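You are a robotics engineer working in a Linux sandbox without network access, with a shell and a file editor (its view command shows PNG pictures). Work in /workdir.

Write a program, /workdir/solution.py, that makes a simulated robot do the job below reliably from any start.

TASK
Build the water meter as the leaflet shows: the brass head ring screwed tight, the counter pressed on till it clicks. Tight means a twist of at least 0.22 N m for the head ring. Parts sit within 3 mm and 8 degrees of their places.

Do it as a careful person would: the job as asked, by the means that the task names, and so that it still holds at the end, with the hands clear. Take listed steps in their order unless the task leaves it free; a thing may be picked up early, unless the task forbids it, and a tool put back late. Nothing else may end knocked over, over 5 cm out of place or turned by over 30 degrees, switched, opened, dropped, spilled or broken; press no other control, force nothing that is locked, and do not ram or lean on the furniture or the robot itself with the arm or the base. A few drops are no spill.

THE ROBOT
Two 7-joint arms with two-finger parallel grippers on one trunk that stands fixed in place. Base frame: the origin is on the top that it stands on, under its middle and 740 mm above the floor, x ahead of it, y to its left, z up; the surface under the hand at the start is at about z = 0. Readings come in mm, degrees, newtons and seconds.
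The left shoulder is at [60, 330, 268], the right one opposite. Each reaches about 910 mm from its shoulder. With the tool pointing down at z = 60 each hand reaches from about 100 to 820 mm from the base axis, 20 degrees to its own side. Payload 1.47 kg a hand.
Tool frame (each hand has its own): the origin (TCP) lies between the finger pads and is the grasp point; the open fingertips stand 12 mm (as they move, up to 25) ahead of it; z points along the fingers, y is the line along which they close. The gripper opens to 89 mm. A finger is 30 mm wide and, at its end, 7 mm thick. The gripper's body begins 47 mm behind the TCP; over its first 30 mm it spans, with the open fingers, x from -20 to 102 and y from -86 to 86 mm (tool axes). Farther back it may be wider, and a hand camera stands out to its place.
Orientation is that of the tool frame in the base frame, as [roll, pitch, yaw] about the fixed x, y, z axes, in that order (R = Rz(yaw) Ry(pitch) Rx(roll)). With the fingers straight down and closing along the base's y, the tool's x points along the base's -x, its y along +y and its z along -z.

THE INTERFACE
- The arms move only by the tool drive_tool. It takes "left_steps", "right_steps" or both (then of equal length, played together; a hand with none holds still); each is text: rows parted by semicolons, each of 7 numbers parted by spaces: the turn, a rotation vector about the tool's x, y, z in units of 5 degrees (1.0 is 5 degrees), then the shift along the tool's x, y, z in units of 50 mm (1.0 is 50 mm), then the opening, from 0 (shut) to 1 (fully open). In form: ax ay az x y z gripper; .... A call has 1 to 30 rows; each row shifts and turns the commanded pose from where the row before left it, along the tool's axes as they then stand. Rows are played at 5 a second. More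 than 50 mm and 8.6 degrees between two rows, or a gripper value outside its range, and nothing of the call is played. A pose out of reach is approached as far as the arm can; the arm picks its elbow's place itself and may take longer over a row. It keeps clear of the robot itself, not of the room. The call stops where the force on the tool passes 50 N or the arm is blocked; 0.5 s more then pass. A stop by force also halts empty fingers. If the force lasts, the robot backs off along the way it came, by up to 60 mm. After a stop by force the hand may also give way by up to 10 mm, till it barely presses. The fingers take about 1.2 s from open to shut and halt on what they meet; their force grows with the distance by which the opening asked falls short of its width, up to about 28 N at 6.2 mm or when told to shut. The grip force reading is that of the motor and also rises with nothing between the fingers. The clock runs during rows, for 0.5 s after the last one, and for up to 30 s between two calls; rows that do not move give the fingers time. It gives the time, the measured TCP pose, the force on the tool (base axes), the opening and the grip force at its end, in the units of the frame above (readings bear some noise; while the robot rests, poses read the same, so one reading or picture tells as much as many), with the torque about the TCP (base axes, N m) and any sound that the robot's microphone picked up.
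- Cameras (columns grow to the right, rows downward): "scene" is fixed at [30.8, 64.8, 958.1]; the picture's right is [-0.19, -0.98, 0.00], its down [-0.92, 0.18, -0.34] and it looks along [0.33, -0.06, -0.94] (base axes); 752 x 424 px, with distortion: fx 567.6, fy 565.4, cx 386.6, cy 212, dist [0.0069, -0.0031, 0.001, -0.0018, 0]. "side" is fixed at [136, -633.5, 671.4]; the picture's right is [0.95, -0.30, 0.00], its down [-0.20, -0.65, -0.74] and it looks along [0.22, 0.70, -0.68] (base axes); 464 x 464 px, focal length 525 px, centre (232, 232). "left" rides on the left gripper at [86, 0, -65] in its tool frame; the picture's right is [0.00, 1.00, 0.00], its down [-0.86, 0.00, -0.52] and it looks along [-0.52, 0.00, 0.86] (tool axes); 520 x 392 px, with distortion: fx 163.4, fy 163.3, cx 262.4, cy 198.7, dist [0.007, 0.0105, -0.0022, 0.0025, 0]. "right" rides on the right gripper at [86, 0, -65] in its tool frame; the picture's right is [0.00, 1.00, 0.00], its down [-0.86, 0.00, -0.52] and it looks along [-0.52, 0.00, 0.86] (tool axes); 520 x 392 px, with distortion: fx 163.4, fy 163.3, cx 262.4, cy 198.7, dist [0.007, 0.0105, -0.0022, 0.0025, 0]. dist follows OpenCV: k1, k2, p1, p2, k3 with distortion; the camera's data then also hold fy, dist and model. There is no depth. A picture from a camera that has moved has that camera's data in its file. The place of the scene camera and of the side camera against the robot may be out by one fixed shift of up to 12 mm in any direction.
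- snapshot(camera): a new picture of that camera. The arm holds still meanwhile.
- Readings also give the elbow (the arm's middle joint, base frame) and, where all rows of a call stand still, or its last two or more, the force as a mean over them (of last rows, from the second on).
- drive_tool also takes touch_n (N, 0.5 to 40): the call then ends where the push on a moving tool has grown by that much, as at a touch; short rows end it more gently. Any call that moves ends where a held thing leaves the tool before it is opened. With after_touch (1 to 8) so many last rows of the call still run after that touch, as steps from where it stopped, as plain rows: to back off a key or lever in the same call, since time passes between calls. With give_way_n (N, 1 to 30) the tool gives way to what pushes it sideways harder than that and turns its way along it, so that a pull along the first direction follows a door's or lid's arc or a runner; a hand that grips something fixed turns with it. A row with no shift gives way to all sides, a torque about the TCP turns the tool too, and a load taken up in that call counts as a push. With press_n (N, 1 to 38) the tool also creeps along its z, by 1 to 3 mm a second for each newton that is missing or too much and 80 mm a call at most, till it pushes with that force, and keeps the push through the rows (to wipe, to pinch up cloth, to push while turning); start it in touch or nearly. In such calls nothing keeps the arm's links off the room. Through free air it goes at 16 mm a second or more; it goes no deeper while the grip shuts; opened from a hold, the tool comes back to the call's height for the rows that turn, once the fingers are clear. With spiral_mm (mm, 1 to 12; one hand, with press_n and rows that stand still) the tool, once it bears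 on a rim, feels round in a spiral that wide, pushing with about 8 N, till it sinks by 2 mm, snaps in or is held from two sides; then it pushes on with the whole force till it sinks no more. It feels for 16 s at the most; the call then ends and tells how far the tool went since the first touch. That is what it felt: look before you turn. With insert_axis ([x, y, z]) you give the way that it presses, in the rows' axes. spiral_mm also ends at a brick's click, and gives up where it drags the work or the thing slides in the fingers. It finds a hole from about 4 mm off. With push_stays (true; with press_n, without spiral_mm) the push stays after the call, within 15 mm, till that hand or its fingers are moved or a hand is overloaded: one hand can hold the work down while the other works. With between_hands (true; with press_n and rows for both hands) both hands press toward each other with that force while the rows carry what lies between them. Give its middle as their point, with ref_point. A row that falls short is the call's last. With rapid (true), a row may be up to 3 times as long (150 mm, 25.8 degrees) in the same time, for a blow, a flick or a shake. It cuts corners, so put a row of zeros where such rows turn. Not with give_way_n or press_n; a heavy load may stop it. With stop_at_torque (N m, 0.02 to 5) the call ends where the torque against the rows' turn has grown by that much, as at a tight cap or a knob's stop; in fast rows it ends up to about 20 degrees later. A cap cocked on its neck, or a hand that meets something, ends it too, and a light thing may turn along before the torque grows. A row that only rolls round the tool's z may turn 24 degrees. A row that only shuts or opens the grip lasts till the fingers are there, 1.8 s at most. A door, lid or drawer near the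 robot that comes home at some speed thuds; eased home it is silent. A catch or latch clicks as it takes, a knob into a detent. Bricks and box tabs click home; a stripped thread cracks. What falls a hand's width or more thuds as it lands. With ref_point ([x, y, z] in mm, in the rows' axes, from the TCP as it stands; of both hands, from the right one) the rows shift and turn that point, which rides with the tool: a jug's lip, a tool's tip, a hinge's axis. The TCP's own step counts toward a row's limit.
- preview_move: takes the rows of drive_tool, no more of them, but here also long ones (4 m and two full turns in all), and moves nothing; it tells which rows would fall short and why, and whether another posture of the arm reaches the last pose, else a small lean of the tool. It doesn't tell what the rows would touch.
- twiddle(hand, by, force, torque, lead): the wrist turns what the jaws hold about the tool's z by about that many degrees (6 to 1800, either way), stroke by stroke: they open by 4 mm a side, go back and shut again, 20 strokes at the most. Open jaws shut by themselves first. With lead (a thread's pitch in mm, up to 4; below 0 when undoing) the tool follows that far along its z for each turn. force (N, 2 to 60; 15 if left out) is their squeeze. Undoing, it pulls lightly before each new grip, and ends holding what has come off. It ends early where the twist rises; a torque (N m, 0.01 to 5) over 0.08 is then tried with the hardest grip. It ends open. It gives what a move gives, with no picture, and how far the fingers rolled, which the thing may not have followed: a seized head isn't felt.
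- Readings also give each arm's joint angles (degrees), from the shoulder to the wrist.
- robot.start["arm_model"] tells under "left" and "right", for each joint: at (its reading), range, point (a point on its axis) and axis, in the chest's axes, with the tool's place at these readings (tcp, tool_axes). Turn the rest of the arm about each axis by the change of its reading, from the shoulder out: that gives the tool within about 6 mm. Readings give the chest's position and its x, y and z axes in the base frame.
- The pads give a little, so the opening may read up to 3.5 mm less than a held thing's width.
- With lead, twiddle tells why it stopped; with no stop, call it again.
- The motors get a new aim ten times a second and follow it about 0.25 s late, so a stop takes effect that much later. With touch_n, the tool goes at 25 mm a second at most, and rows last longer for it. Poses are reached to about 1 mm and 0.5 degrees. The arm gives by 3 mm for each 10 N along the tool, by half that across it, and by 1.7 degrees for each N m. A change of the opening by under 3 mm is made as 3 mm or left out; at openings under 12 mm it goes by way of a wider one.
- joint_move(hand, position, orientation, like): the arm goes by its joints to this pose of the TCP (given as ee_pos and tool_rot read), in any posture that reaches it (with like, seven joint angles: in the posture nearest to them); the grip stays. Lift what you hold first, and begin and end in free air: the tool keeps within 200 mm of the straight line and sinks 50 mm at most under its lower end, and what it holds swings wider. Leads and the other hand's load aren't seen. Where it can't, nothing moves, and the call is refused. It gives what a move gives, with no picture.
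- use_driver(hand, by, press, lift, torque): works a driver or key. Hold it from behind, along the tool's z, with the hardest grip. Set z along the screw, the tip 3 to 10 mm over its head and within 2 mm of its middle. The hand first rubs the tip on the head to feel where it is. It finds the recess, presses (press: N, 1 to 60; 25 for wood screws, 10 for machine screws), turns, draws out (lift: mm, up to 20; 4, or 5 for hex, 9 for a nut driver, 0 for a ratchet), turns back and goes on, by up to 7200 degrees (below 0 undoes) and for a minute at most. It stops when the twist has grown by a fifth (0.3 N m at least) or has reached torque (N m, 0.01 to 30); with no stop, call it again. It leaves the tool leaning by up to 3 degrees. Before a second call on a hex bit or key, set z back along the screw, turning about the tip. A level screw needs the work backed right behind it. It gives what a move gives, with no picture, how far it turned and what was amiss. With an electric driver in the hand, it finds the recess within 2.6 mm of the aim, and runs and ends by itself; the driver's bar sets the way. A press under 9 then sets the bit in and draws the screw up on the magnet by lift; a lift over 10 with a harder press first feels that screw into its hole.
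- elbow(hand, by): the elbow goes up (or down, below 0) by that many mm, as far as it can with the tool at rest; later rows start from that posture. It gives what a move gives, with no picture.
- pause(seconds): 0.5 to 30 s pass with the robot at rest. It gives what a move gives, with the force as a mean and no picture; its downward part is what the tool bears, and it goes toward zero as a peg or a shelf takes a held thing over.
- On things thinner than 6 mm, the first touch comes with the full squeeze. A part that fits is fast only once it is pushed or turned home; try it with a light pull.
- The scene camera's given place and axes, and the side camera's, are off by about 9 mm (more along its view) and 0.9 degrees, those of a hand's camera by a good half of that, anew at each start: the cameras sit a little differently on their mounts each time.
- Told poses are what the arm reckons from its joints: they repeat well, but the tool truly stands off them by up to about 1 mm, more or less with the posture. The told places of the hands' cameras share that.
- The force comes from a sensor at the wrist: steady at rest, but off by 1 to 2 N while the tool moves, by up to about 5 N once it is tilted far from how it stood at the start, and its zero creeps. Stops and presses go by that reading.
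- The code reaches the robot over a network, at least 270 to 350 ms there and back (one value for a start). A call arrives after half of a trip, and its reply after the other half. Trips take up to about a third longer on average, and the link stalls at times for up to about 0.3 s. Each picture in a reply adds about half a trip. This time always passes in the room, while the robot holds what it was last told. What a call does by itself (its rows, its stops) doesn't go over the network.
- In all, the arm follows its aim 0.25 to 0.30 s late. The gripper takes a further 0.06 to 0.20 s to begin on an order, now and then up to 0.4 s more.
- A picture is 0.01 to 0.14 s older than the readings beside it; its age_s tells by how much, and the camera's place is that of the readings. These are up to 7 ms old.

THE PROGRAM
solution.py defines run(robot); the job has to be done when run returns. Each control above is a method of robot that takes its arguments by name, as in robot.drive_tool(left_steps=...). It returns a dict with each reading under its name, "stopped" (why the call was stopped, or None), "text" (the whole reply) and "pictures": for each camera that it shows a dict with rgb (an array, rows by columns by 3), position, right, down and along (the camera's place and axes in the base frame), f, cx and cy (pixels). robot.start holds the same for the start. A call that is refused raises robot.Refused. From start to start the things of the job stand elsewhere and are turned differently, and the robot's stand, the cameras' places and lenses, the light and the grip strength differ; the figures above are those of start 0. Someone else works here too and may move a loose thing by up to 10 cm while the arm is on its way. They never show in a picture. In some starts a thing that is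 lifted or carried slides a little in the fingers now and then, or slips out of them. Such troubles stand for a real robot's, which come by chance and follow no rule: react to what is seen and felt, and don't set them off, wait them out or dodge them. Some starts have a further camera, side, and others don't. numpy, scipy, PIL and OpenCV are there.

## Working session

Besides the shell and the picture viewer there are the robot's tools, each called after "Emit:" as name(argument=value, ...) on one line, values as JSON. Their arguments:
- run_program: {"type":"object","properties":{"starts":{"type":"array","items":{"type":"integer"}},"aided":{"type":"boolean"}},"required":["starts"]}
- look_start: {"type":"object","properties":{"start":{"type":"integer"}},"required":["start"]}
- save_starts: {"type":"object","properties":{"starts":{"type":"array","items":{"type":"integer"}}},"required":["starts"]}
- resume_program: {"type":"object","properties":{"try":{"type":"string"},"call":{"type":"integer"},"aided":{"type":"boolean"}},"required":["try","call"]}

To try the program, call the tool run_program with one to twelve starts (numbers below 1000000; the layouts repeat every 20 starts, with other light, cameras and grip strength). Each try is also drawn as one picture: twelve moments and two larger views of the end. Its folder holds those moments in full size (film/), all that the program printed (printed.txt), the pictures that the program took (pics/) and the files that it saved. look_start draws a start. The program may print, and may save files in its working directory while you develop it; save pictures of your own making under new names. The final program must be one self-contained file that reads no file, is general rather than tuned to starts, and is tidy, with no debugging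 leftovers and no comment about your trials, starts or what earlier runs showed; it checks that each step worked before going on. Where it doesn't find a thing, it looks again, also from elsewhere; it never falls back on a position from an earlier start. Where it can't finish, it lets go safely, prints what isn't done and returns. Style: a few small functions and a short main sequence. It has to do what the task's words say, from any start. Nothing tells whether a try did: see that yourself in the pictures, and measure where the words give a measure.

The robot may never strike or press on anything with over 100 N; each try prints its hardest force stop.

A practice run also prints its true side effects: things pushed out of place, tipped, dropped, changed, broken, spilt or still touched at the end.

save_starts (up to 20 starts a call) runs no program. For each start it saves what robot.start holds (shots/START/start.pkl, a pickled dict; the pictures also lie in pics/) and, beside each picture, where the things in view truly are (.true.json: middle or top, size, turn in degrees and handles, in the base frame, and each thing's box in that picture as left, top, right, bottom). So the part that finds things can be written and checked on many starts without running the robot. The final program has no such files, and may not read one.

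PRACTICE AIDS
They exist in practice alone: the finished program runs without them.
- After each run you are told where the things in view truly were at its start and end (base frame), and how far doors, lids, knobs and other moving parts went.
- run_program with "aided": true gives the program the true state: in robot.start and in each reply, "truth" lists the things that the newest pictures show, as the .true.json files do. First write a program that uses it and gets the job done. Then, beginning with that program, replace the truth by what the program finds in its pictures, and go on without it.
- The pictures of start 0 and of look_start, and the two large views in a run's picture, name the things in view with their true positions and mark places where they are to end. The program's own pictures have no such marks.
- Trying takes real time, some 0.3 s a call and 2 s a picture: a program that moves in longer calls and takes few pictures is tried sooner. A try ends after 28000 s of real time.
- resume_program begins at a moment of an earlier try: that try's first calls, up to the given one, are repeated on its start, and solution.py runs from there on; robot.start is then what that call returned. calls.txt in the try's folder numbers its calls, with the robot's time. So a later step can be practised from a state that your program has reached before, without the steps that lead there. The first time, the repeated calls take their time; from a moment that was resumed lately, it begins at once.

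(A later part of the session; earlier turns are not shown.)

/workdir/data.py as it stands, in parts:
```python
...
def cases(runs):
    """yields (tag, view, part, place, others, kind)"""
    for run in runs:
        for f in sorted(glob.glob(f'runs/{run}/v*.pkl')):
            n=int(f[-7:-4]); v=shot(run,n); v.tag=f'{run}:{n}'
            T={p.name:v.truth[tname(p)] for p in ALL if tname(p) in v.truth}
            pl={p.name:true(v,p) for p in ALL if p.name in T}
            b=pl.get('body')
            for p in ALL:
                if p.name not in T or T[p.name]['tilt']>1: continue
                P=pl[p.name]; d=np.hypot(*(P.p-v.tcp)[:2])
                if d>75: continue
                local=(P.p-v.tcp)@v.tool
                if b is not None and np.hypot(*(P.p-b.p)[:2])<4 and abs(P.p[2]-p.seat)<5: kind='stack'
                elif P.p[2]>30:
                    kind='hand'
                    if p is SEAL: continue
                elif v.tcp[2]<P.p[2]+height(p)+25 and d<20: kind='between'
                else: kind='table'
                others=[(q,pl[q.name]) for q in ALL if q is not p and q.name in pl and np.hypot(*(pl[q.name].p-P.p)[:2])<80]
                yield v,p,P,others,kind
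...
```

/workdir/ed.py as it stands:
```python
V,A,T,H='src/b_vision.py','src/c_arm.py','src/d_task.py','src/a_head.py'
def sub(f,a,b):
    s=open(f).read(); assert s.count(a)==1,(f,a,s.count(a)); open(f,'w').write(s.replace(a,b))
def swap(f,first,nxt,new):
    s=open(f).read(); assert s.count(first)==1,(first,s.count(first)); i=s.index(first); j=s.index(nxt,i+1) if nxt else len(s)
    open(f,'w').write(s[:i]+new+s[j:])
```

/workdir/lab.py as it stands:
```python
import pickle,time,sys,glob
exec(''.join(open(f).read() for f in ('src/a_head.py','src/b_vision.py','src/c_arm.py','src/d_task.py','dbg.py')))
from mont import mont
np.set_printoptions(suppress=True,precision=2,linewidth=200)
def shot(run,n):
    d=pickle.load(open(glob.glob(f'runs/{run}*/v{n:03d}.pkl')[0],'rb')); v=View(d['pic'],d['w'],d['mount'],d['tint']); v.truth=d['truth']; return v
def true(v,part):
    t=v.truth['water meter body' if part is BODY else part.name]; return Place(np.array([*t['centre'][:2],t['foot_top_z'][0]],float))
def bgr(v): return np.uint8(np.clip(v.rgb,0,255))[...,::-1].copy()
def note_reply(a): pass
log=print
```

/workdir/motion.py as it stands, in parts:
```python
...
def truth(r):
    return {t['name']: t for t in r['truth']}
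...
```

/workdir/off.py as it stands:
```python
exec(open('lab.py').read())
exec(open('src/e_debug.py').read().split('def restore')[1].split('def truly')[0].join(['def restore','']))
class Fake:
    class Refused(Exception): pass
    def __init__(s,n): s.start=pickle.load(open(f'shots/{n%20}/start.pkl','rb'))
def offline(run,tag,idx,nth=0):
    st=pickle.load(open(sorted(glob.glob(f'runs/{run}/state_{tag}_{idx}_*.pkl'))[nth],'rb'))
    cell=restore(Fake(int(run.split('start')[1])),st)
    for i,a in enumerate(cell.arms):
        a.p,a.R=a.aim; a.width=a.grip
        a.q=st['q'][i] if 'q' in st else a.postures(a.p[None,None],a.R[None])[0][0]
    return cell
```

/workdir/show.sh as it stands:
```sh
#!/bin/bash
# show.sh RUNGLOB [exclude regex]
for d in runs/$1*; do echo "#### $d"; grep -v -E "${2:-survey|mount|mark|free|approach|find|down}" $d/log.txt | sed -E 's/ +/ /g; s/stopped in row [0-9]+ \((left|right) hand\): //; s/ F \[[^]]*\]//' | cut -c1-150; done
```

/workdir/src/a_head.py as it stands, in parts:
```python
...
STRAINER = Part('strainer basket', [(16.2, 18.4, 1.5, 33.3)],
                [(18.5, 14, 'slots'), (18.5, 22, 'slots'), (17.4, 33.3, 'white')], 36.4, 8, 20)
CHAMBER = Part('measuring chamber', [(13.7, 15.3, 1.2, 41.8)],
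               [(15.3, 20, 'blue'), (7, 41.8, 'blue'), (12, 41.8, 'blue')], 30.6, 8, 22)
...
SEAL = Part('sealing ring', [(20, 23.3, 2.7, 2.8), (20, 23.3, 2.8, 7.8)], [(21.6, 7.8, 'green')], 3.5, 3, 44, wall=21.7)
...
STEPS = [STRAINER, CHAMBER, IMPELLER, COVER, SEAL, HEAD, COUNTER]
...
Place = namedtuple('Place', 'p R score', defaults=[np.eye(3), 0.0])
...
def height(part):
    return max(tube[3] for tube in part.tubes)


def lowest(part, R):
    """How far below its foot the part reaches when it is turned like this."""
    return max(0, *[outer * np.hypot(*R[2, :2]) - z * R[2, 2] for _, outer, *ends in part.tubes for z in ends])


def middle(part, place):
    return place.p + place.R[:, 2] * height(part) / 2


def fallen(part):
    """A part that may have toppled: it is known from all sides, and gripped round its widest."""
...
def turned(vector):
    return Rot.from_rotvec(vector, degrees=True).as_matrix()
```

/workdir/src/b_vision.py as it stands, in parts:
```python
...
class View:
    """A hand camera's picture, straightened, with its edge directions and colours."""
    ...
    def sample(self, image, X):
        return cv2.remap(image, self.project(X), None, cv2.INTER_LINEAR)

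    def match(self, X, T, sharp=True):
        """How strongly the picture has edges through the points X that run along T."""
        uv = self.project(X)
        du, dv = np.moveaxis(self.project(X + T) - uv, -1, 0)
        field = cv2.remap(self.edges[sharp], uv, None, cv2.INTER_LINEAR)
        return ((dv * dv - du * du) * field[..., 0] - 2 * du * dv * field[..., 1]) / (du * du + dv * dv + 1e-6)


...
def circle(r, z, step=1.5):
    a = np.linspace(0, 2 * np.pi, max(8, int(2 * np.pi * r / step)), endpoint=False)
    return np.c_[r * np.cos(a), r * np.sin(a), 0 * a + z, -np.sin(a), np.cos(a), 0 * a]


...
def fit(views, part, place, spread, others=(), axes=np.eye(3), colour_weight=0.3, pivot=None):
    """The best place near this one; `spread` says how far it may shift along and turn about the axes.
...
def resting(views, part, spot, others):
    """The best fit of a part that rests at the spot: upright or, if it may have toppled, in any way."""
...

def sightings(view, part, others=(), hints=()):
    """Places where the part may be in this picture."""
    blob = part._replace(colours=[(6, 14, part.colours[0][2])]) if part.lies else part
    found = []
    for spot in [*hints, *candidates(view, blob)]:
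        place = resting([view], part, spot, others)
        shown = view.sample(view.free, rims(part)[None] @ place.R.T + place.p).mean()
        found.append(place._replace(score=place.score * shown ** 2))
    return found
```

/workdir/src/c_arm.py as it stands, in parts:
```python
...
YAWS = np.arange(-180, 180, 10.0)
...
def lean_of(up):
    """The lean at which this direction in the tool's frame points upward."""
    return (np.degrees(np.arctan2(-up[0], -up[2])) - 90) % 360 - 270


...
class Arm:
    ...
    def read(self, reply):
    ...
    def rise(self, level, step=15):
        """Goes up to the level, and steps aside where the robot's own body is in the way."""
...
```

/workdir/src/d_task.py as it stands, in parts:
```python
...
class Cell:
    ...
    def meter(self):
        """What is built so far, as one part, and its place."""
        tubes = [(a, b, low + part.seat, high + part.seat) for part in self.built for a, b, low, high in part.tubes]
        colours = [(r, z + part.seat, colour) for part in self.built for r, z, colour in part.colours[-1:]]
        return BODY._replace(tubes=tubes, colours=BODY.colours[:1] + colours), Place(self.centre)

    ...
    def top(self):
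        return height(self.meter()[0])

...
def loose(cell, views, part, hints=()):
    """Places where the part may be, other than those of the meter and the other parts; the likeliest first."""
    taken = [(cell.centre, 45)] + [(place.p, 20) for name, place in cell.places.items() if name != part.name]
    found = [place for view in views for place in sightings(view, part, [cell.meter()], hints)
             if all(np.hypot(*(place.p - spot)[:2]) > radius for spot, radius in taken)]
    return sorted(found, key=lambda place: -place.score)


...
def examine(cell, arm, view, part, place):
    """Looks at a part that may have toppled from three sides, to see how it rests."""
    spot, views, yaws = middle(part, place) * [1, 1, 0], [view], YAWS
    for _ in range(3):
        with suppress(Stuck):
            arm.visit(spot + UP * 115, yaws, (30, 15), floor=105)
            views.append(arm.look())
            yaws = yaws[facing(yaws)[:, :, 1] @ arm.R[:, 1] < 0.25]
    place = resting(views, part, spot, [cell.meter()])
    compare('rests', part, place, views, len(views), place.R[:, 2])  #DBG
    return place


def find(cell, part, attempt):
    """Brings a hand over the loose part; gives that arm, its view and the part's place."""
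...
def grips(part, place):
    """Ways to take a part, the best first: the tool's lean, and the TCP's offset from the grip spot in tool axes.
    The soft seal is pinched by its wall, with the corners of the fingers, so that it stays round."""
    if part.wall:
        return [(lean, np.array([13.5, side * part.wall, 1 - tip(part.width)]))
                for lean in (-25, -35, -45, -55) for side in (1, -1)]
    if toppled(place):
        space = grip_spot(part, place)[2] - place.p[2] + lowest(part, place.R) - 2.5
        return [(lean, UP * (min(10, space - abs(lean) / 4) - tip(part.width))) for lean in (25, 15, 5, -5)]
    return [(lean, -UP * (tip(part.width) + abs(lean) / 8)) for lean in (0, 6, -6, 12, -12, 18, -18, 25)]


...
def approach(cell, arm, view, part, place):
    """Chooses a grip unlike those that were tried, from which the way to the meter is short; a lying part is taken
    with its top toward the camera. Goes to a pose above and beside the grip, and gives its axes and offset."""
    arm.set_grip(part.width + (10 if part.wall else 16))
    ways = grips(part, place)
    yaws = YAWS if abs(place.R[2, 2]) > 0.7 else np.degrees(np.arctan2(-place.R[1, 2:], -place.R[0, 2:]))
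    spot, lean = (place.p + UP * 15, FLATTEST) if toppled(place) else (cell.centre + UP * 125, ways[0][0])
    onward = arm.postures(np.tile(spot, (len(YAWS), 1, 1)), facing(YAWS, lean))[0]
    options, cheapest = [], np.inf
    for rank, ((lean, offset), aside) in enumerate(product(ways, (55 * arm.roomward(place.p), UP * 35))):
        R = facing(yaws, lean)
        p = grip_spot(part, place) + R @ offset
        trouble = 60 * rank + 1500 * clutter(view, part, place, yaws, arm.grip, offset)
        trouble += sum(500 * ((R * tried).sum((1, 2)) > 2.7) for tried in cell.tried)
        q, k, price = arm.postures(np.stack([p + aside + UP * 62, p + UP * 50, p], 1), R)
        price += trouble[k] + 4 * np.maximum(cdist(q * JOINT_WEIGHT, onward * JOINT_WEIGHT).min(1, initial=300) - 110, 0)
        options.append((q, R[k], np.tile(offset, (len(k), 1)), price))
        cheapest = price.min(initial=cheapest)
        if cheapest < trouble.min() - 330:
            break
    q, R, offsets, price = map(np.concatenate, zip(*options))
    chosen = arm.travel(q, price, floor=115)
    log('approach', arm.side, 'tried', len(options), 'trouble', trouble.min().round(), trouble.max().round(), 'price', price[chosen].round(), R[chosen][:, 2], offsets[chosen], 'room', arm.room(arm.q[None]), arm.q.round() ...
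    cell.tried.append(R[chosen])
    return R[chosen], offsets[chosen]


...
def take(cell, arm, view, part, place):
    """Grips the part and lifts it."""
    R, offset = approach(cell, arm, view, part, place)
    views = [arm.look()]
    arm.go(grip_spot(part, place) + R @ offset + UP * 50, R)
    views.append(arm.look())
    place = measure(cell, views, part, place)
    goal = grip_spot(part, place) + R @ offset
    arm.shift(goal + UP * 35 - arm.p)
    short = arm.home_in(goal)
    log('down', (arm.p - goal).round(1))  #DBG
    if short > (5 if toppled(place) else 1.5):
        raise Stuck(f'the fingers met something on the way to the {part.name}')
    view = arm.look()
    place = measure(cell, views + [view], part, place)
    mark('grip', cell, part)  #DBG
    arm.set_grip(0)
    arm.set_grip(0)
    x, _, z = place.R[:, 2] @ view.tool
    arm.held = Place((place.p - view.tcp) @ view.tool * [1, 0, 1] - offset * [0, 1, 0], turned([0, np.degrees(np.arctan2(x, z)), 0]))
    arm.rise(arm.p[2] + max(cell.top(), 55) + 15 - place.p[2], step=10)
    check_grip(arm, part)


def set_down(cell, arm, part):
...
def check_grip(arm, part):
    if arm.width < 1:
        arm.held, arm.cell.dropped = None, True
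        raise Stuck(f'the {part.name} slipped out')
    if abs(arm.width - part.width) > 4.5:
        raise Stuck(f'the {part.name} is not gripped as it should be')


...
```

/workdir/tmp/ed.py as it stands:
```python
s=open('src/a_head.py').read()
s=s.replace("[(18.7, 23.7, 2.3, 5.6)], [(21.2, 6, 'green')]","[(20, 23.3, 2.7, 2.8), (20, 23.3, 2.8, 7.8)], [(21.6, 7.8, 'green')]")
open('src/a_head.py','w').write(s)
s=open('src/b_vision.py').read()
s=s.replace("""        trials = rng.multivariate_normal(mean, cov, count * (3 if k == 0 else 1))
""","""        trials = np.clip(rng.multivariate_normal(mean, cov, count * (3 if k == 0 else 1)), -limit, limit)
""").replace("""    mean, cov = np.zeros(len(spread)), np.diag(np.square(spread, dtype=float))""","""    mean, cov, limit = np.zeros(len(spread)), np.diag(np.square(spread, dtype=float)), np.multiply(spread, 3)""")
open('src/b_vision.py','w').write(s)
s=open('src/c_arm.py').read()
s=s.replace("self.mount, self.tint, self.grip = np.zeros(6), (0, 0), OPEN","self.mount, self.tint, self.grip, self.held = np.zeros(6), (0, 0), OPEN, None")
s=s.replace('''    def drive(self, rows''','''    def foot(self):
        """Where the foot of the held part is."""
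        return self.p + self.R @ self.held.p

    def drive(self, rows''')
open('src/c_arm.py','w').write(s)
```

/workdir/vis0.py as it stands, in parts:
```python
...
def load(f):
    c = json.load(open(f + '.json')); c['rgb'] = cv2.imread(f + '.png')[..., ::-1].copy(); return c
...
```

```bash
cd /workdir; ./show.sh 069 "survey|mount|mark|free|level|posture|touch|release|^down" | sed -E 's/trouble.*price/pr/; s/room.*//; s/ p \[[^]]*\]//; s/\[ -0. -0. -[0-9. ]*\]//' | cut -c1-110 | grep -v "find.* tt 0"
```

```text
#### runs/069_start2
approach left tried 1 pr -179.0 [-0.42 0.07 -0.91]  
SCENE strainer basket lying 80
v005 find strainer q 1.70 t 91 err [-0. -0.9 2.5] tt 90
v008 rests strainer q 1.25 t 89 err [-0. -0.9 1.7] tt 90 4 [0.21 0.98 0.02]
approach left tried 1 pr -142.0 [ 0.09 0.41 -0.91]  
SCENE strainer basket inverted 0
v012 find strainer q 2.51 t 179 err [ 0.1 -0.4 1.3] tt 180
v015 rests strainer q 1.56 t 0 err [-0. -0.5 -0.4] tt 180 4 [ 0. -0. 1.]
approach left tried 1 pr 160.0 [-0.07 0.42 -0.91]  
approach left tried 1 pr -191.0 [ 0.4 -0.14 -0.91]  
SCENE measuring chamber lying 70
v024 find measuring q 1.81 t 90 err [1.4 0.1 0. ] tt 90
v027 rests measuring q 1.86 t 90 err [ 0.2 -0.5 1.8] tt 90 4 [0.33 0.94 0. ]
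approach left tried 1 pr -98.0 [ 0.14 0.4 -0.91]  
SCENE measuring chamber inverted 0
v031 find measuring q 1.51 t 1 err [-0. -0.3 0.9] tt 180
v034 rests measuring q 1.90 t 180 err [ 0.2 -0.3 1. ] tt 180 4 [ 0. 0. -1.]
approach left tried 1 pr -142.0 [ 0.42 0.07 -0.91]  
SCENE measuring chamber turned [ 0.5 0.86 -0.05]
v038 find measuring q 2.07 t 89 err [ 0.6 -1.7 -1.9] tt 90
v041 rests measuring q 1.84 t 89 err [-0.2 -1.2 0.9] tt 90 4 [0.49 0.87 0.01]
approach left tried 1 pr -88.0 [-0.21 -0.37 -0.91]  
SCENE measuring chamber turned [-0.02 -0.04 1. ]
v048 rests measuring q 1.69 t 0 err [ 0.7 -0.1 0.2] tt 0 4 [-0. 0.01 1. ]
approach left tried 1 pr 25.0 [ 0. -0.42 -0.91]  
SCENE impeller lying -20
v053 find impeller q 1.25 t 116 err [ 4.3 -1.1 9.1] tt 90
v056 rests impeller q 1.08 t 91 err [-0.6 0.4 1.8] tt 90 4 [ 0.92 -0.38 -0.01]
v057 find impeller q 0.99 t 109 err [-0.5 0. 2.2] tt 90
v060 rests impeller q 1.04 t 88 err [-0.8 0.7 1. ] tt 90 4 [ 0.92 -0.39 0.03]
STUCK a place is out of reach
approach left tried 1 pr 572.0 [ 0.32 0.27 -0.91]  
SCENE chamber cover lying -120
v065 find chamber c q 1.64 t 120 err [ 0.5 -2.1 -3. ] tt 116
v068 rests chamber c q 1.29 t 116 err [0.7 0.6 1.8] tt 116 4 [-0.69 -0.58 -0.43]
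v069 find chamber c q 1.50 t 116 err [-2. 3.4 -6.5] tt 116
v072 rests chamber c q 1.29 t 118 err [1. 0.5 1.2] tt 116 4 [-0.66 -0.58 -0.47]
approach left tried 1 pr 402.0 [ 0.32 0.28 -0.91]  
v074 tilted chamber c q 1.45 t 104 err [1.3 1.2 0.6] tt 116
SCENE chamber cover turned [0.19 0.23 0.96]
v079 rests chamber c q 1.70 t 1 err [-0.5 -0.3 0.3] tt 0 4 [-0.02 -0. 1. ]
approach right tried 1 pr 127.0 [ 0.42 0.07 -0.91]  
SCENE head ring lying -100
v084 find head ring q 1.79 t 92 err [ 1. -0.1 -2.7] tt 90
v087 rests head ring q 1.83 t 91 err [-1. 0.2 0.7] tt 90 4 [-0.14 -0.99 -0.02]
approach right tried 1 pr 453.0 [-0.06 -0.42 -0.91]  
SCENE head ring inverted 0
v091 find head ring q 1.25 t 170 err [ 3. -4.5 -6.4] tt 180
v094 rests head ring q 1.54 t 179 err [-0.1 0.2 0.4] tt 180 4 [ 0.01 -0.01 -1. ]
approach right tried 1 pr 363.0 [ 0. 0.42 -0.91]  
SCENE head ring turned [ 0.17 0.98 -0.04]
v098 find head ring q 1.66 t 90 err [ 0.6 -1.4 -2. ] tt 90
v101 rests head ring q 1.57 t 90 err [-1. -0.7 1. ] tt 90 4 [ 0.18 0.98 -0.01]
approach right tried 1 pr 534.0 [-0.08 -0.42 -0.91]  
SCENE head ring turned [0.01 0.06 1. ]
v108 rests head ring q 2.32 t 0 err [-0.3 -0.5 0.8] tt 0 4 [-0. -0. 1.]
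approach right tried 1 pr 136.0 [-0.27 -0.32 -0.91]  
SCENE counter lying 90
v113 find counter q 1.45 t 91 err [-0. 1.6 -3.5] tt 90
v116 rests counter q 1.22 t 90 err [-1. 0.1 0.3] tt 90 4 [ 0. 1. -0.01]
approach right tried 3 pr 166.0 [ 0. 0.26 -0.97]  
SCENE counter inverted 0
v120 find counter q 1.53 t 156 err [ 3.6 5.9 -5.9] tt 180
v123 rests counter q 1.88 t 179 err [-0.4 0.1 0.1] tt 180 4 [ 0.01 0.01 -1. ]
approach right tried 1 pr 431.0 [-0.21 -0.37 -0.91]  
SCENE counter turned [ 0.18 -0.98 -0.04]
v127 find counter q 1.09 t 89 err [-1.8 2.3 -5.4] tt 90
v130 rests counter q 1.15 t 91 err [-1. -0.5 0.3] tt 90 4 [ 0.18 -0.98 -0.01]
approach right tried 4 pr 379.0 [-0.05 0.25 -0.97]  
SCENE counter turned [ 0.04 -0.23 0.97]
v137 rests counter q 2.04 t 1 err [-1.4 0.4 0.7] tt 0 4 [0.01 0. 1. ]
#### runs/069_start9
approach left tried 1 pr 39.0 [-0.42 -0.07 -0.91]  
SCENE strainer basket lying 30
v005 find strainer q 1.81 t 90 err [-2.7 1.7 7.6] tt 90
v008 rests strainer q 1.28 t 87 err [0.7 0.6 0.6] tt 90 4 [-0.89 -0.45 0.04]
STUCK a place is out of reach
approach left tried 1 pr -241.0 [-0.37 -0.21 -0.91]  
 * 215.8 left [230.5 76.8 107.6] w 0.0 'the held thing left the tool
approach left tried 1 pr -168.0 [-0.4 -0.14 -0.91]  
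SCENE measuring chamber lying 60
v017 find measuring q 2.43 t 93 err [ 0.2 0.2 -1.8] tt 90
v020 rests measuring q 1.96 t 90 err [-0.4 -0.2 -0.5] tt 90 4 [0.51 0.86 0.01]
approach left tried 1 pr -98.0 [ 0.21 0.36 -0.91]  
SCENE measuring chamber inverted 0
v024 find measuring q 1.76 t 1 err [-0.7 0.9 0.3] tt 180
v027 rests measuring q 1.99 t 180 err [ 0. 0.6 -0.1] tt 180 4 [-0. -0. -1.]
approach left tried 1 pr -157.0 [-0.42 -0. -0.91]  
SCENE measuring chamber turned [-0.76 -0.64 -0.05]
v031 find measuring q 2.50 t 90 err [ 1. 0.9 -1.1] tt 90
v034 rests measuring q 1.71 t 89 err [-0.4 0.2 -0.2] tt 90 4 [0.77 0.64 0.01]
approach left tried 1 pr -123.0 [-0.32 -0.27 -0.91]  
SCENE measuring chamber turned [-0.03 -0.03 1. ]
v038 find measuring q 1.77 t 0 err [-0.7 0.8 0.1] tt 180
v041 rests measuring q 2.03 t 180 err [-0.2 0.6 -0. ] tt 180 4 [-0. 0. -1.]
approach left tried 3 pr 3.0 [ 0.25 -0.04 -0.97]  
SCENE measuring chamber turned [-0.75 -0.63 -0.22]
approach left tried 1 pr 227.0 [-0.27 -0.32 -0.91]  
v048 tilted impeller q 1.82 t 14 err [-1.3 -1.8 0.3] tt 0
SCENE impeller lying -60
v049 find impeller q 1.03 t 105 err [0.3 0.8 0.3] tt 103
v052 rests impeller q 0.99 t 103 err [0.3 1.5 0.8] tt 103 4 [ 0.47 -0.86 -0.22]
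v053 find impeller q 1.05 t 106 err [-0.1 1.1 -0.2] tt 103
v056 rests impeller q 0.88 t 102 err [0.2 1.3 0.9] tt 103 4 [ 0.48 -0.85 -0.21]
approach left tried 1 pr 181.0 [-0.21 0.37 -0.91]  
SCENE impeller turned [-0.09 0.24 0.97]
v063 rests impeller q 1.19 t 0 err [ 0.6 0. -1.7] tt 0 4 [ 0. -0. 1.]
approach left tried 1 pr 557.0 [ 0. 0.42 -0.91]  
 * 934.0 left [293.1 -5.1 107.1] w 0.0 'the held thing left the tool
SCENE chamber cover lying -80
v072 rests chamber c q 1.22 t 2 err [-0.2 0.4 -1. ] tt 0 4 [0.03 0.01 1. ]
v076 rests chamber c q 1.37 t 5 err [ 0.1 0.4 -1.4] tt 0 4 [0.07 0.03 1. ]
approach right tried 1 pr 56.0 [ 0.42 -0.07 -0.91]  
SCENE head ring lying -140
v081 find head ring q 2.02 t 94 err [ 1.7 -4.9 -4.2] tt 90
v084 rests head ring q 1.44 t 89 err [ 0.5 -1.4 1.6] tt 90 4 [-0.78 -0.63 0.02]
approach right tried 2 pr 1000.0 [-0.33 -0.27 -0.91]  
SCENE head ring inverted 0
v088 find head ring q 1.43 t 176 err [ 3.4 -1.1 -4. ] tt 180
v091 rests head ring q 1.55 t 179 err [ 0.6 -0.9 1.6] tt 180 4 [ 0.02 -0.01 -1. ]
approach right tried 1 pr 129.0 [ 0.42 -0.07 -0.91]  
SCENE head ring turned [ 0.18 0.98 -0.08]
v095 find head ring q 2.40 t 90 err [-1.2 -2.6 -0.9] tt 90
v098 rests head ring q 1.69 t 90 err [ 0.2 -1.8 1.7] tt 90 4 [ 0.17 0.99 -0.01]
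approach right tried 1 pr 1056.0 [-0.07 -0.42 -0.91]  
SCENE head ring turned [0.01 0.05 1. ]
v105 rests head ring q 2.21 t 0 err [-0. -0.7 1.6] tt 0 4 [-0.01 -0. 1. ]
approach right tried 1 pr 173.0 [ 0. 0.42 -0.91]  
 * 1467.9 right [ 287.5 -333. 125. ] w 8.0 'stopped (right hand): the held thing left the tool
SCENE counter lying 80
v110 find counter q 1.19 t 166 err [ 1.3 -2.2 -0.3] tt 16
v113 rests counter q 1.76 t 16 err [ 1. -0.8 2.2] tt 16 4 [0.01 0.27 0.96]
approach right tried 1 pr 493.0 [-0.21 -0.37 -0.91]  
SCENE counter inverted 0
v117 find counter q 1.62 t 90 err [-0.7 -3. -2. ] tt 90
v120 rests counter q 1.14 t 90 err [ 0.2 -0.8 1.4] tt 90 4 [-0.45 -0.89 0. ]
approach right tried 1 pr 765.0 [ 0.19 0.38 -0.91]  
SCENE counter turned [0.02 0.05 1. ]
v124 find counter q 1.98 t 21 err [ 5.6 -4.5 -5.9] tt 17
v127 rests counter q 1.49 t 17 err [ 0.4 -1. 1.6] tt 17 4 [0.02 0.28 0.96]
```

```bash
cd /workdir; cat > uh.py <<'E'
exec(open('lab.py').read())
import re
def events(run):
    for l in open(f'runs/{run}/log.txt'):
        m=re.match(r'v(\d+) rests +(.{9}).* q (\S+) p \[(.*?)\] t .* tt (\d+) (\d) \[(.*)\]',l)
        if m:
            part=fallen([p for p in STEPS if p.name.startswith(m[2].strip())][0]); a=np.array(m[7].split(),float); a/=np.linalg.norm(a)
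            R=Rot.from_euler('yz',[np.arccos(a[2]),np.arctan2(a[1],a[0])]).as_matrix()
            yield int(m[1]),part,Place(np.array(m[4].split(),float),R),int(m[5]),int(m[6])
def flip(part,pl): return Place(pl.p+pl.R[:,2]*height(part),pl.R@turned([0,180,0]))
if __name__=='__main__':
  ims=[]
  for run in sys.argv[1:]:
    for n,part,pl,tt,k in events(run):
        if part.name not in (STRAINER.name,CHAMBER.name): continue
        views=[shot(run,i) for i in range(n-k+1,n+1)]; out=[]
        for tag,P in (('T',pl),('F',flip(part,pl))):
            for v in views:
                c=P.p+P.R[:,2]*height(part); e=v.eye-c; front=e@P.R[:,2]/np.linalg.norm(e)
                if front<0.1: continue
                r=part.tubes[0][0]; W=lambda C:((C[:,:3]@P.R.T+P.p)[None],(C[:,3:]@P.R.T)[None])
                m=v.match(*W(circle(r,height(part)))).mean()
                X=np.vstack([circle(r*f,height(part)) for f in (.25,.5,.75)]); L=v.sample(v.tone,W(X)[0])[0,:,0]
                rim=v.sample(v.tone,W(circle(r+.9,height(part)))[0])[0,:,0]
                out.append(f'{tag} f{front:.1f} m{m:.1f} s{L.std():.2f} d{rim.mean()-L.mean():.2f}')
        print(run[4:],n,part.name[:5],'t',round(np.degrees(np.arccos(pl.R[2,2]))),'tt',tt,' | '.join(out))
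E
python uh.py 069_start2 069_start9
```

```text
start2 8 strai t 89 tt 90 T f0.4 m1.7 s0.11 d0.41 | F f0.2 m0.9 s0.04 d-0.05 | F f0.6 m0.7 s0.04 d-0.04 | F f0.6 m0.7 s0.02 d-0.03
start2 15 strai t 0 tt 180 T f0.9 m0.1 s0.02 d-0.01 | T f0.5 m0.9 s0.01 d-0.06 | T f0.5 m1.2 s0.01 d-0.11 | T f0.5 m1.0 s0.01 d-0.08
start2 27 measu t 90 tt 90 T f0.8 m1.6 s0.23 d1.05 | F f0.1 m0.6 s0.06 d0.10 | F f0.7 m1.1 s0.05 d0.24 | F f0.3 m1.5 s0.07 d0.20
start2 34 measu t 180 tt 180 F f0.9 m0.8 s0.03 d0.08 | F f0.5 m2.0 s0.02 d0.32 | F f0.5 m1.9 s0.02 d0.23 | F f0.5 m1.1 s0.02 d0.08
start2 41 measu t 89 tt 90 T f0.2 m1.9 s0.23 d0.80 | T f0.7 m1.5 s0.28 d1.07 | F f0.8 m1.3 s0.05 d0.16 | F f0.1 m0.8 s0.09 d0.06
start2 48 measu t 1 tt 0 T f0.9 m2.2 s0.19 d0.74 | T f0.5 m2.5 s0.27 d1.06 | T f0.5 m2.5 s0.28 d1.34 | T f0.5 m2.5 s0.28 d1.12
start9 8 strai t 88 tt 90 T f0.6 m0.6 s0.04 d0.03 | F f0.5 m1.0 s0.09 d0.11 | F f0.6 m0.7 s0.10 d0.05
start9 20 measu t 89 tt 90 T f0.8 m1.6 s0.21 d0.99 | F f0.3 m1.5 s0.05 d0.19 | F f0.8 m0.7 s0.05 d0.14
start9 27 measu t 180 tt 180 F f0.9 m0.9 s0.03 d0.08 | F f0.4 m1.6 s0.02 d-0.00 | F f0.4 m1.5 s0.02 d0.15 | F f0.4 m1.5 s0.03 d0.16
start9 34 measu t 89 tt 90 T f0.8 m0.5 s0.05 d0.10 | F f0.3 m1.4 s0.14 d0.26 | F f0.2 m0.2 s0.35 d0.13
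start9 41 measu t 180 tt 180 F f0.9 m0.9 s0.03 d0.08 | F f0.4 m1.6 s0.02 d0.10 | F f0.4 m1.3 s0.02 d0.11 | F f0.4 m1.4 s0.03 d0.14
```

```bash
cd /workdir; cat > ui.py <<'E'
exec(open('uh.py').read().split("if __name__")[0])
def shade(v,part,P):
    c=P.p+P.R[:,2]*height(part); e=v.eye-c; front=e@P.R[:,2]/np.linalg.norm(e)
    g=np.linspace(-.55,.55,12)*part.tubes[0][0]; X=np.stack(np.meshgrid(g,g,[height(part)]),-1)[:,:,0]@P.R.T+P.p
    L=v.sample(v.tone,X)[...,0]
    return front,cv2.resize(L,(3,3),interpolation=cv2.INTER_AREA).std(), v.sample(v.free,X).mean()
for run in ('069_start2','069_start9'):
    for n,part,pl,tt,k in events(run):
        if part.name not in (STRAINER.name,CHAMBER.name): continue
        views=[shot(run,i) for i in range(n-k+1,n+1)]
        print(n,part.name[:5],tt,' | '.join(f'{tag} f{f:.1f} s{s:.3f}' for tag,P in (('T',pl),('F',flip(part,pl))) for f,s,_ in [shade(v,part,P) for v in views] if f>.1))
for part,i in ((STRAINER,0),(CHAMBER,1)):
    out=[]
    for d in sorted(glob.glob('runs/05[89]*'))+glob.glob('runs/068*'):
        L=[l for l in open(d+'/log.txt') if re.match(r'v\d+ find +'+part.name[:8],l)]; n=int(L[0][1:4]); row=[]
        for j in (0,1,2):
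            v=shot(d[5:]+'/..' and d[5:],n+j) if 0 else None
            dd=pickle.load(open(f'{d}/v{n+j:03d}.pkl','rb')); v=View(dd['pic'],dd['w'],dd['mount'],dd['tint']); v.truth=dd['truth']
            P=fit([v],part,true(v,part),[1,1,.5,0,0]); f,s,_=shade(v,part,P); row.append(f'{s:.2f}')
        out.append('/'.join(row))
    print(part.name,*out)
E
python ui.py
```

```text
8 strai 90 T f0.4 s0.083 | F f0.2 s0.020 | F f0.6 s0.021 | F f0.6 s0.011
15 strai 180 T f0.9 s0.009 | T f0.5 s0.008 | T f0.5 s0.004 | T f0.5 s0.008
27 measu 90 T f0.8 s0.170 | F f0.1 s0.043 | F f0.7 s0.026 | F f0.3 s0.023
34 measu 180 F f0.9 s0.013 | F f0.5 s0.011 | F f0.5 s0.010 | F f0.5 s0.010
41 measu 90 T f0.2 s0.158 | T f0.7 s0.198 | F f0.8 s0.022 | F f0.1 s0.061
48 measu 0 T f0.9 s0.096 | T f0.5 s0.140 | T f0.5 s0.171 | T f0.5 s0.183
8 strai 90 T f0.6 s0.025 | F f0.5 s0.050 | F f0.6 s0.071
20 measu 90 T f0.8 s0.143 | F f0.3 s0.026 | F f0.8 s0.023
27 measu 180 F f0.9 s0.020 | F f0.4 s0.013 | F f0.4 s0.008 | F f0.4 s0.021
34 measu 90 T f0.8 s0.018 | F f0.3 s0.072 | F f0.2 s0.265
41 measu 180 F f0.9 s0.014 | F f0.4 s0.009 | F f0.4 s0.010 | F f0.4 s0.014
strainer basket 0.15/0.09/0.23 0.22/0.32/0.22 0.19/0.14/0.13 0.11/0.05/0.14 0.19/0.07/0.18 0.07/0.21/0.07 0.12/0.24/0.19 0.18/0.11/0.26 0.25/0.12/0.14 0.16/0.08/0.05 0.22/0.11/0.14 0.09/0.10/0.07 0.08/0.08/0.07 0.18/0.08/0.19 0.17/0.18/0.17 0.24/0.07/0.06 0.20/0.06/0.03 0.10/0.10/0.06
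measuring chamber 0.23/0.33/0.25 0.23/0.20/0.20 0.20/0.41/0.24 0.14/0.14/0.17 0.19/0.34/0.19 0.28/0.43/0.29 0.30/0.45/0.19 0.19/0.42/0.24 0.17/0.21/0.21 0.27/0.24/0.24 0.11/0.12/0.15 0.13/0.07/0.10 0.25/0.09/0.20 0.24/0.26/0.23 0.42/0.34/0.26 0.25/0.39/0.26 0.16/0.09/0.17 0.36/0.22/0.18
```

```bash
cd /workdir; cat > e1.py <<'E'
from ed import *
sub(V,'''def sightings(''','''def openness(views, part, place):
    """How much shading the pictures show in the mouth of a cup; its closed foot would look plain."""
    ticks = np.linspace(-0.55, 0.55, 12) * part.tubes[0][0]
    X = np.stack(np.meshgrid(ticks, ticks, [height(part)]), -1)[:, :, 0] @ place.R.T + place.p
    total = 0
    for view in views:
        ray = view.eye - X[6, 6]
        shading = cv2.resize(view.sample(view.tone, X)[..., 0], (3, 3), interpolation=cv2.INTER_AREA).std()
        total += max(0, ray @ place.R[:, 2] / np.linalg.norm(ray)) ** 2 * (min(shading, 0.08) - 0.04)
    return total


def sightings(''')
sub(T,"""    place = resting(views, part, spot, [cell.meter()])
""","""    place = resting(views, part, spot, [cell.meter()])
    if part.name in (STRAINER.name, CHAMBER.name):
        reverse = place._replace(p=2 * middle(part, place) - place.p, R=place.R * [-1, 1, -1])
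        log('   open', openness(views, part, place), openness(views, part, reverse))  #DBG
        place = max(place, reverse, key=lambda way: openness(views, part, way))
""")
sub(T,"for lean in (25, 15, 5, -5)]","for lean in (25, 15, 5, -5, -20)]")
sub(T,"""    yaws = YAWS if abs(place.R[2, 2]) > 0.7 else np.degrees(np.arctan2(-place.R[1, 2:], -place.R[0, 2:]))
""","""    yaws, backward = YAWS, 0
    if abs(place.R[2, 2]) < 0.7:
        yaws, backward = np.degrees(np.arctan2(place.R[1, 2], place.R[0, 2])) + np.array([180, 0]), np.array([0, 3000])
""")
sub(T,"trouble = 60 * rank + 1500","trouble = 60 * rank + backward + 1500")
sub(T,"""    with its top toward the camera. Goes""","""    with its top toward the camera if it can be. Goes""")
sub(A,"(np.degrees(np.arctan2(-up[0], -up[2])) - 90) % 360 - 270","(np.degrees(np.arctan2(-up[0], -up[2])) - 50) % 360 - 310")
sub(T,"""    arm.rise(arm.p[2] + max(cell.top(), 55) + 15 - place.p[2], step=10)
""","""    check_grip(arm, part)
    arm.rise(arm.p[2] + max(cell.top(), 55) + 15 - place.p[2] + lowest(part, place.R), step=10)
""")
E
python e1.py; cat > uj.py <<'E'
exec(open('off.py').read())
import re
for run in sys.argv[1:]:
    cell=offline(run,'build',0); cell.places={}
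    N=len(glob.glob(f'runs/{run}/v*.pkl')); L=open(f'runs/{run}/log.txt').read()
    ns=[int(n) for n in re.findall(r'v(\d+) (?:find|seated)',L)][:14:2]+[int(n) for n in re.findall(r'v(\d+) (?:seated)',L)][:2]
    views=[shot(run,n) for n in ns]; out=[]
    for part in STEPS:
        if part is SEAL: continue
        fp=[]
        for n,v in zip(ns,views):
            for pl in loose(cell,[v],fallen(part)):
                t=v.truth.get(part.name); m=middle(part,pl)
                if not t or np.linalg.norm((m-t['centre'])[:2])>25:
                    near=min(v.truth.values(),key=lambda t:np.linalg.norm((m-t['centre'])[:2])-(50 if 'body' in t['name'] else -200 if 'tray' in t['name'] else 0))
                    fp.append((round(pl.score,2),n,near['name'][-7:],round(np.linalg.norm((m-near['centre'])[:2]))))
        out.append(f'{part.name[-7:]} {sorted(fp)[::-1][:2]}'.replace('np.float64','').replace("'",''))
    print(run,*out,sep='\n   ')
E
time python uj.py 058_start2 059_start13 059_start17
```

```text
058_start2
    basket [((1.0), 25, counter, 1), ((0.96), 13, mpeller, 246)]
   chamber [((0.53), 13, mpeller, 197), ((0.42), 32, leaflet, 127)]
   mpeller [((0.39), 25, ng ring, 486), ((0.36), 25, ng ring, 439)]
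   r cover [((2.54), 13, r cover, 278), ((2.23), 7, r cover, 375)]
   ad ring [((1.07), 25, ad ring, 30), ((0.83), 32, leaflet, 92)]
   counter [((0.63), 19, leaflet, 123), ((0.46), 7, r cover, 108)]
059_start13
    basket [((1.36), 40, counter, 2), ((1.29), 7, chamber, 370)]
   chamber [((2.03), 6, chamber, 26), ((1.04), 19, er body, 46)]
   mpeller [((0.37), 40, counter, 462), ((0.36), 40, counter, 487)]
   r cover [((1.5), 12, er body, 39), ((1.06), 6, er body, 41)]
   ad ring [((0.77), 12, er body, 48), ((0.72), 6, er body, 47)]
   counter [((0.59), 40, counter, 413), ((0.5), 33, er body, 393)]
059_start17
    basket [((1.3), 12, mpeller, 224), ((1.23), 6, mpeller, 212)]
   chamber [((1.54), 6, chamber, 33), ((0.97), 32, er body, 74)]
   mpeller [((1.27), 12, mpeller, 48), ((1.27), 6, mpeller, 48)]
   r cover [((1.58), 6, mpeller, 325), ((1.58), 6, mpeller, 287)]
   ad ring [((0.75), 32, er body, 51), ((0.74), 12, er body, 60)]
   counter [((0.86), 7, mpeller, 220), ((0.83), 7, mpeller, 177)]
real	6m21.834s
user	6m23.597s
sys	0m1.807s
```

```bash
cd /workdir && ls && wc -l src/*.py && cat build.sh && cat src/a_head.py
```

```text
__pycache__
build.sh
c.sh
data.py
dbg.py
e1.py
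ed.py
exp.py
kin.py
lab.py
lib0.py
m.py
mont.py
motion.py
off.py
pics
plan.py
pm.py
res.py
runs
shots
show.sh
sm.py
solution.py
src
start0
surv.py
t1.py
t2.py
t3.py
t4.py
t5.py
t6.py
t7.py
t8.py
t9.py
ta.py
tb.py
tc.py
td.py
te.py
tf.py
tg.py
th.py
ti.py
tj.py
tk.py
tl.py
tm.py
tmp
tn.py
to.py
tp.py
tq.py
tr.py
ts.py
tt.py
tu.py
tv.py
tw.py
ua.py
ub.py
uc.py
ud.py
ue.py
uf.py
ug.py
uh.py
ui.py
uj.py
vis0.py
vis1.py
x.py
x1.py
x2.py
x3.py
x4.py
x5.py
   78 src/a_head.py
  250 src/b_vision.py
  332 src/c_arm.py
  509 src/d_task.py
   42 src/e_debug.py
 1211 total
#!/bin/bash
# build.sh [final]
cd /workdir
if [ "$1" = final ]; then cat src/a_head.py src/b_vision.py src/c_arm.py src/d_task.py | grep -v '#DBG' > solution.py
else cat src/a_head.py src/b_vision.py src/c_arm.py src/d_task.py dbg.py src/e_debug.py $1 > solution.py; fi
python -m py_compile solution.py && wc -l solution.py
"""Builds the water meter: finds each part with the hand cameras, stacks it in the body,
screws the head ring tight and presses the counter on. Units: mm, degrees, newtons."""
from collections import namedtuple
from contextlib import suppress
from itertools import product

import cv2
import numpy as np
from scipy.ndimage import maximum_filter
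from scipy.sparse import csr_matrix
from scipy.sparse.csgraph import dijkstra
from scipy.spatial.distance import cdist
from scipy.spatial.transform import Rotation as Rot

rng = np.random.default_rng(1)
UP = np.array([0.0, 0.0, 1.0])
OPEN = 88.7

# A part is a pile of tubes (inner radius, outer radius, low, high) about its axis, with circles of
# known colour (radius, height, colour). It is gripped `depth` below its top, where it is `width` wide.
# `seat` is the height of its foot in the finished meter, `hollow` the radius of the opening in its foot,
# and `lies` the tilt at which it lies if it may have toppled.
Part = namedtuple('Part', 'name tubes colours width depth seat hollow vanes wall lies', defaults=[0, 0, 0, 0])
BODY = Part('body', [(19.5, 23.3, 38, 44.3)], [(21.5, 44.3, 'brass'), (45, 8, 'plate')], 47, 0, 0)
STRAINER = Part('strainer basket', [(16.2, 18.4, 1.5, 33.3)],
                [(18.5, 14, 'slots'), (18.5, 22, 'slots'), (17.4, 33.3, 'white')], 36.4, 8, 20)
CHAMBER = Part('measuring chamber', [(13.7, 15.3, 1.2, 41.8)],
               [(15.3, 20, 'blue'), (7, 41.8, 'blue'), (12, 41.8, 'blue')], 30.6, 8, 22)
IMPELLER = Part('impeller', [(0, 5.4, 42.2, 46.8), (0, 5.4, 21, 42.2)],
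                [(5.4, 10, 'red'), (5.4, 28, 'red'), (2.5, 46.8, 'black')], 10.9, 9, 26, vanes=6)
COVER = Part('chamber cover', [(0, 18.1, 8, 10), (0, 9.9, 10, 26.2)],
             [(15, 10, 'black'), (6, 26.2, 'black')], 20, 11, 57, 6.5)
SEAL = Part('sealing ring', [(20, 23.3, 2.7, 2.8), (20, 23.3, 2.8, 7.8)], [(21.6, 7.8, 'green')], 3.5, 3, 44, wall=21.7)
HEAD = Part('head ring', [(10.8, 27.4, 0, 34.2)], [(16, 34.2, 'brass'), (24, 34.2, 'brass')], 54.9, 20, 37, 24.3)
COUNTER = Part('counter', [(0, 19.9, 23.9, 24.4), (0, 21.5, 0, 23.9)],
               [(21.5, 8, 'teal'), (21.5, 16, 'teal'), (17, 24.4, 'white')], 42.9, 11, 71, 10.5)
STEPS = [STRAINER, CHAMBER, IMPELLER, COVER, SEAL, HEAD, COUNTER]

# Where a thing is: its foot, its axes, and how well the pictures bear that out.
Place = namedtuple('Place', 'p R score', defaults=[np.eye(3), 0.0])


class Stuck(Exception):
    """A step did not work out."""


def height(part):
    return max(tube[3] for tube in part.tubes)


def lowest(part, R):
    """How far below its foot the part reaches when it is turned like this."""
    return max(0, *[outer * np.hypot(*R[2, :2]) - z * R[2, 2] for _, outer, *ends in part.tubes for z in ends])


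def middle(part, place):
    return place.p + place.R[:, 2] * height(part) / 2


def fallen(part):
    """A part that may have toppled: it is known from all sides, and gripped round its widest."""
    if part.wall:
        return part
    tubes = part.tubes + [(0, 13.3, 0, 8)] * (part is COVER)
    _, outer, low, high = tubes[-1]
    return part._replace(tubes=tubes, colours=[*part.colours, (outer, (low + high) / 2, part.colours[0][2])],
                         width=24 if part.vanes else 2 * max(tube[1] for tube in tubes), depth=height(part) - 19,
                         lies={IMPELLER.name: 98, COVER.name: 112}.get(part.name, 90))


def tip(opening):
    """How far the fingertips stand ahead of the TCP."""
    return np.sqrt(55 ** 2 - (opening / 2 - 8.9) ** 2) - 30.0


def turned(vector):
    return Rot.from_rotvec(vector, degrees=True).as_matrix()
```

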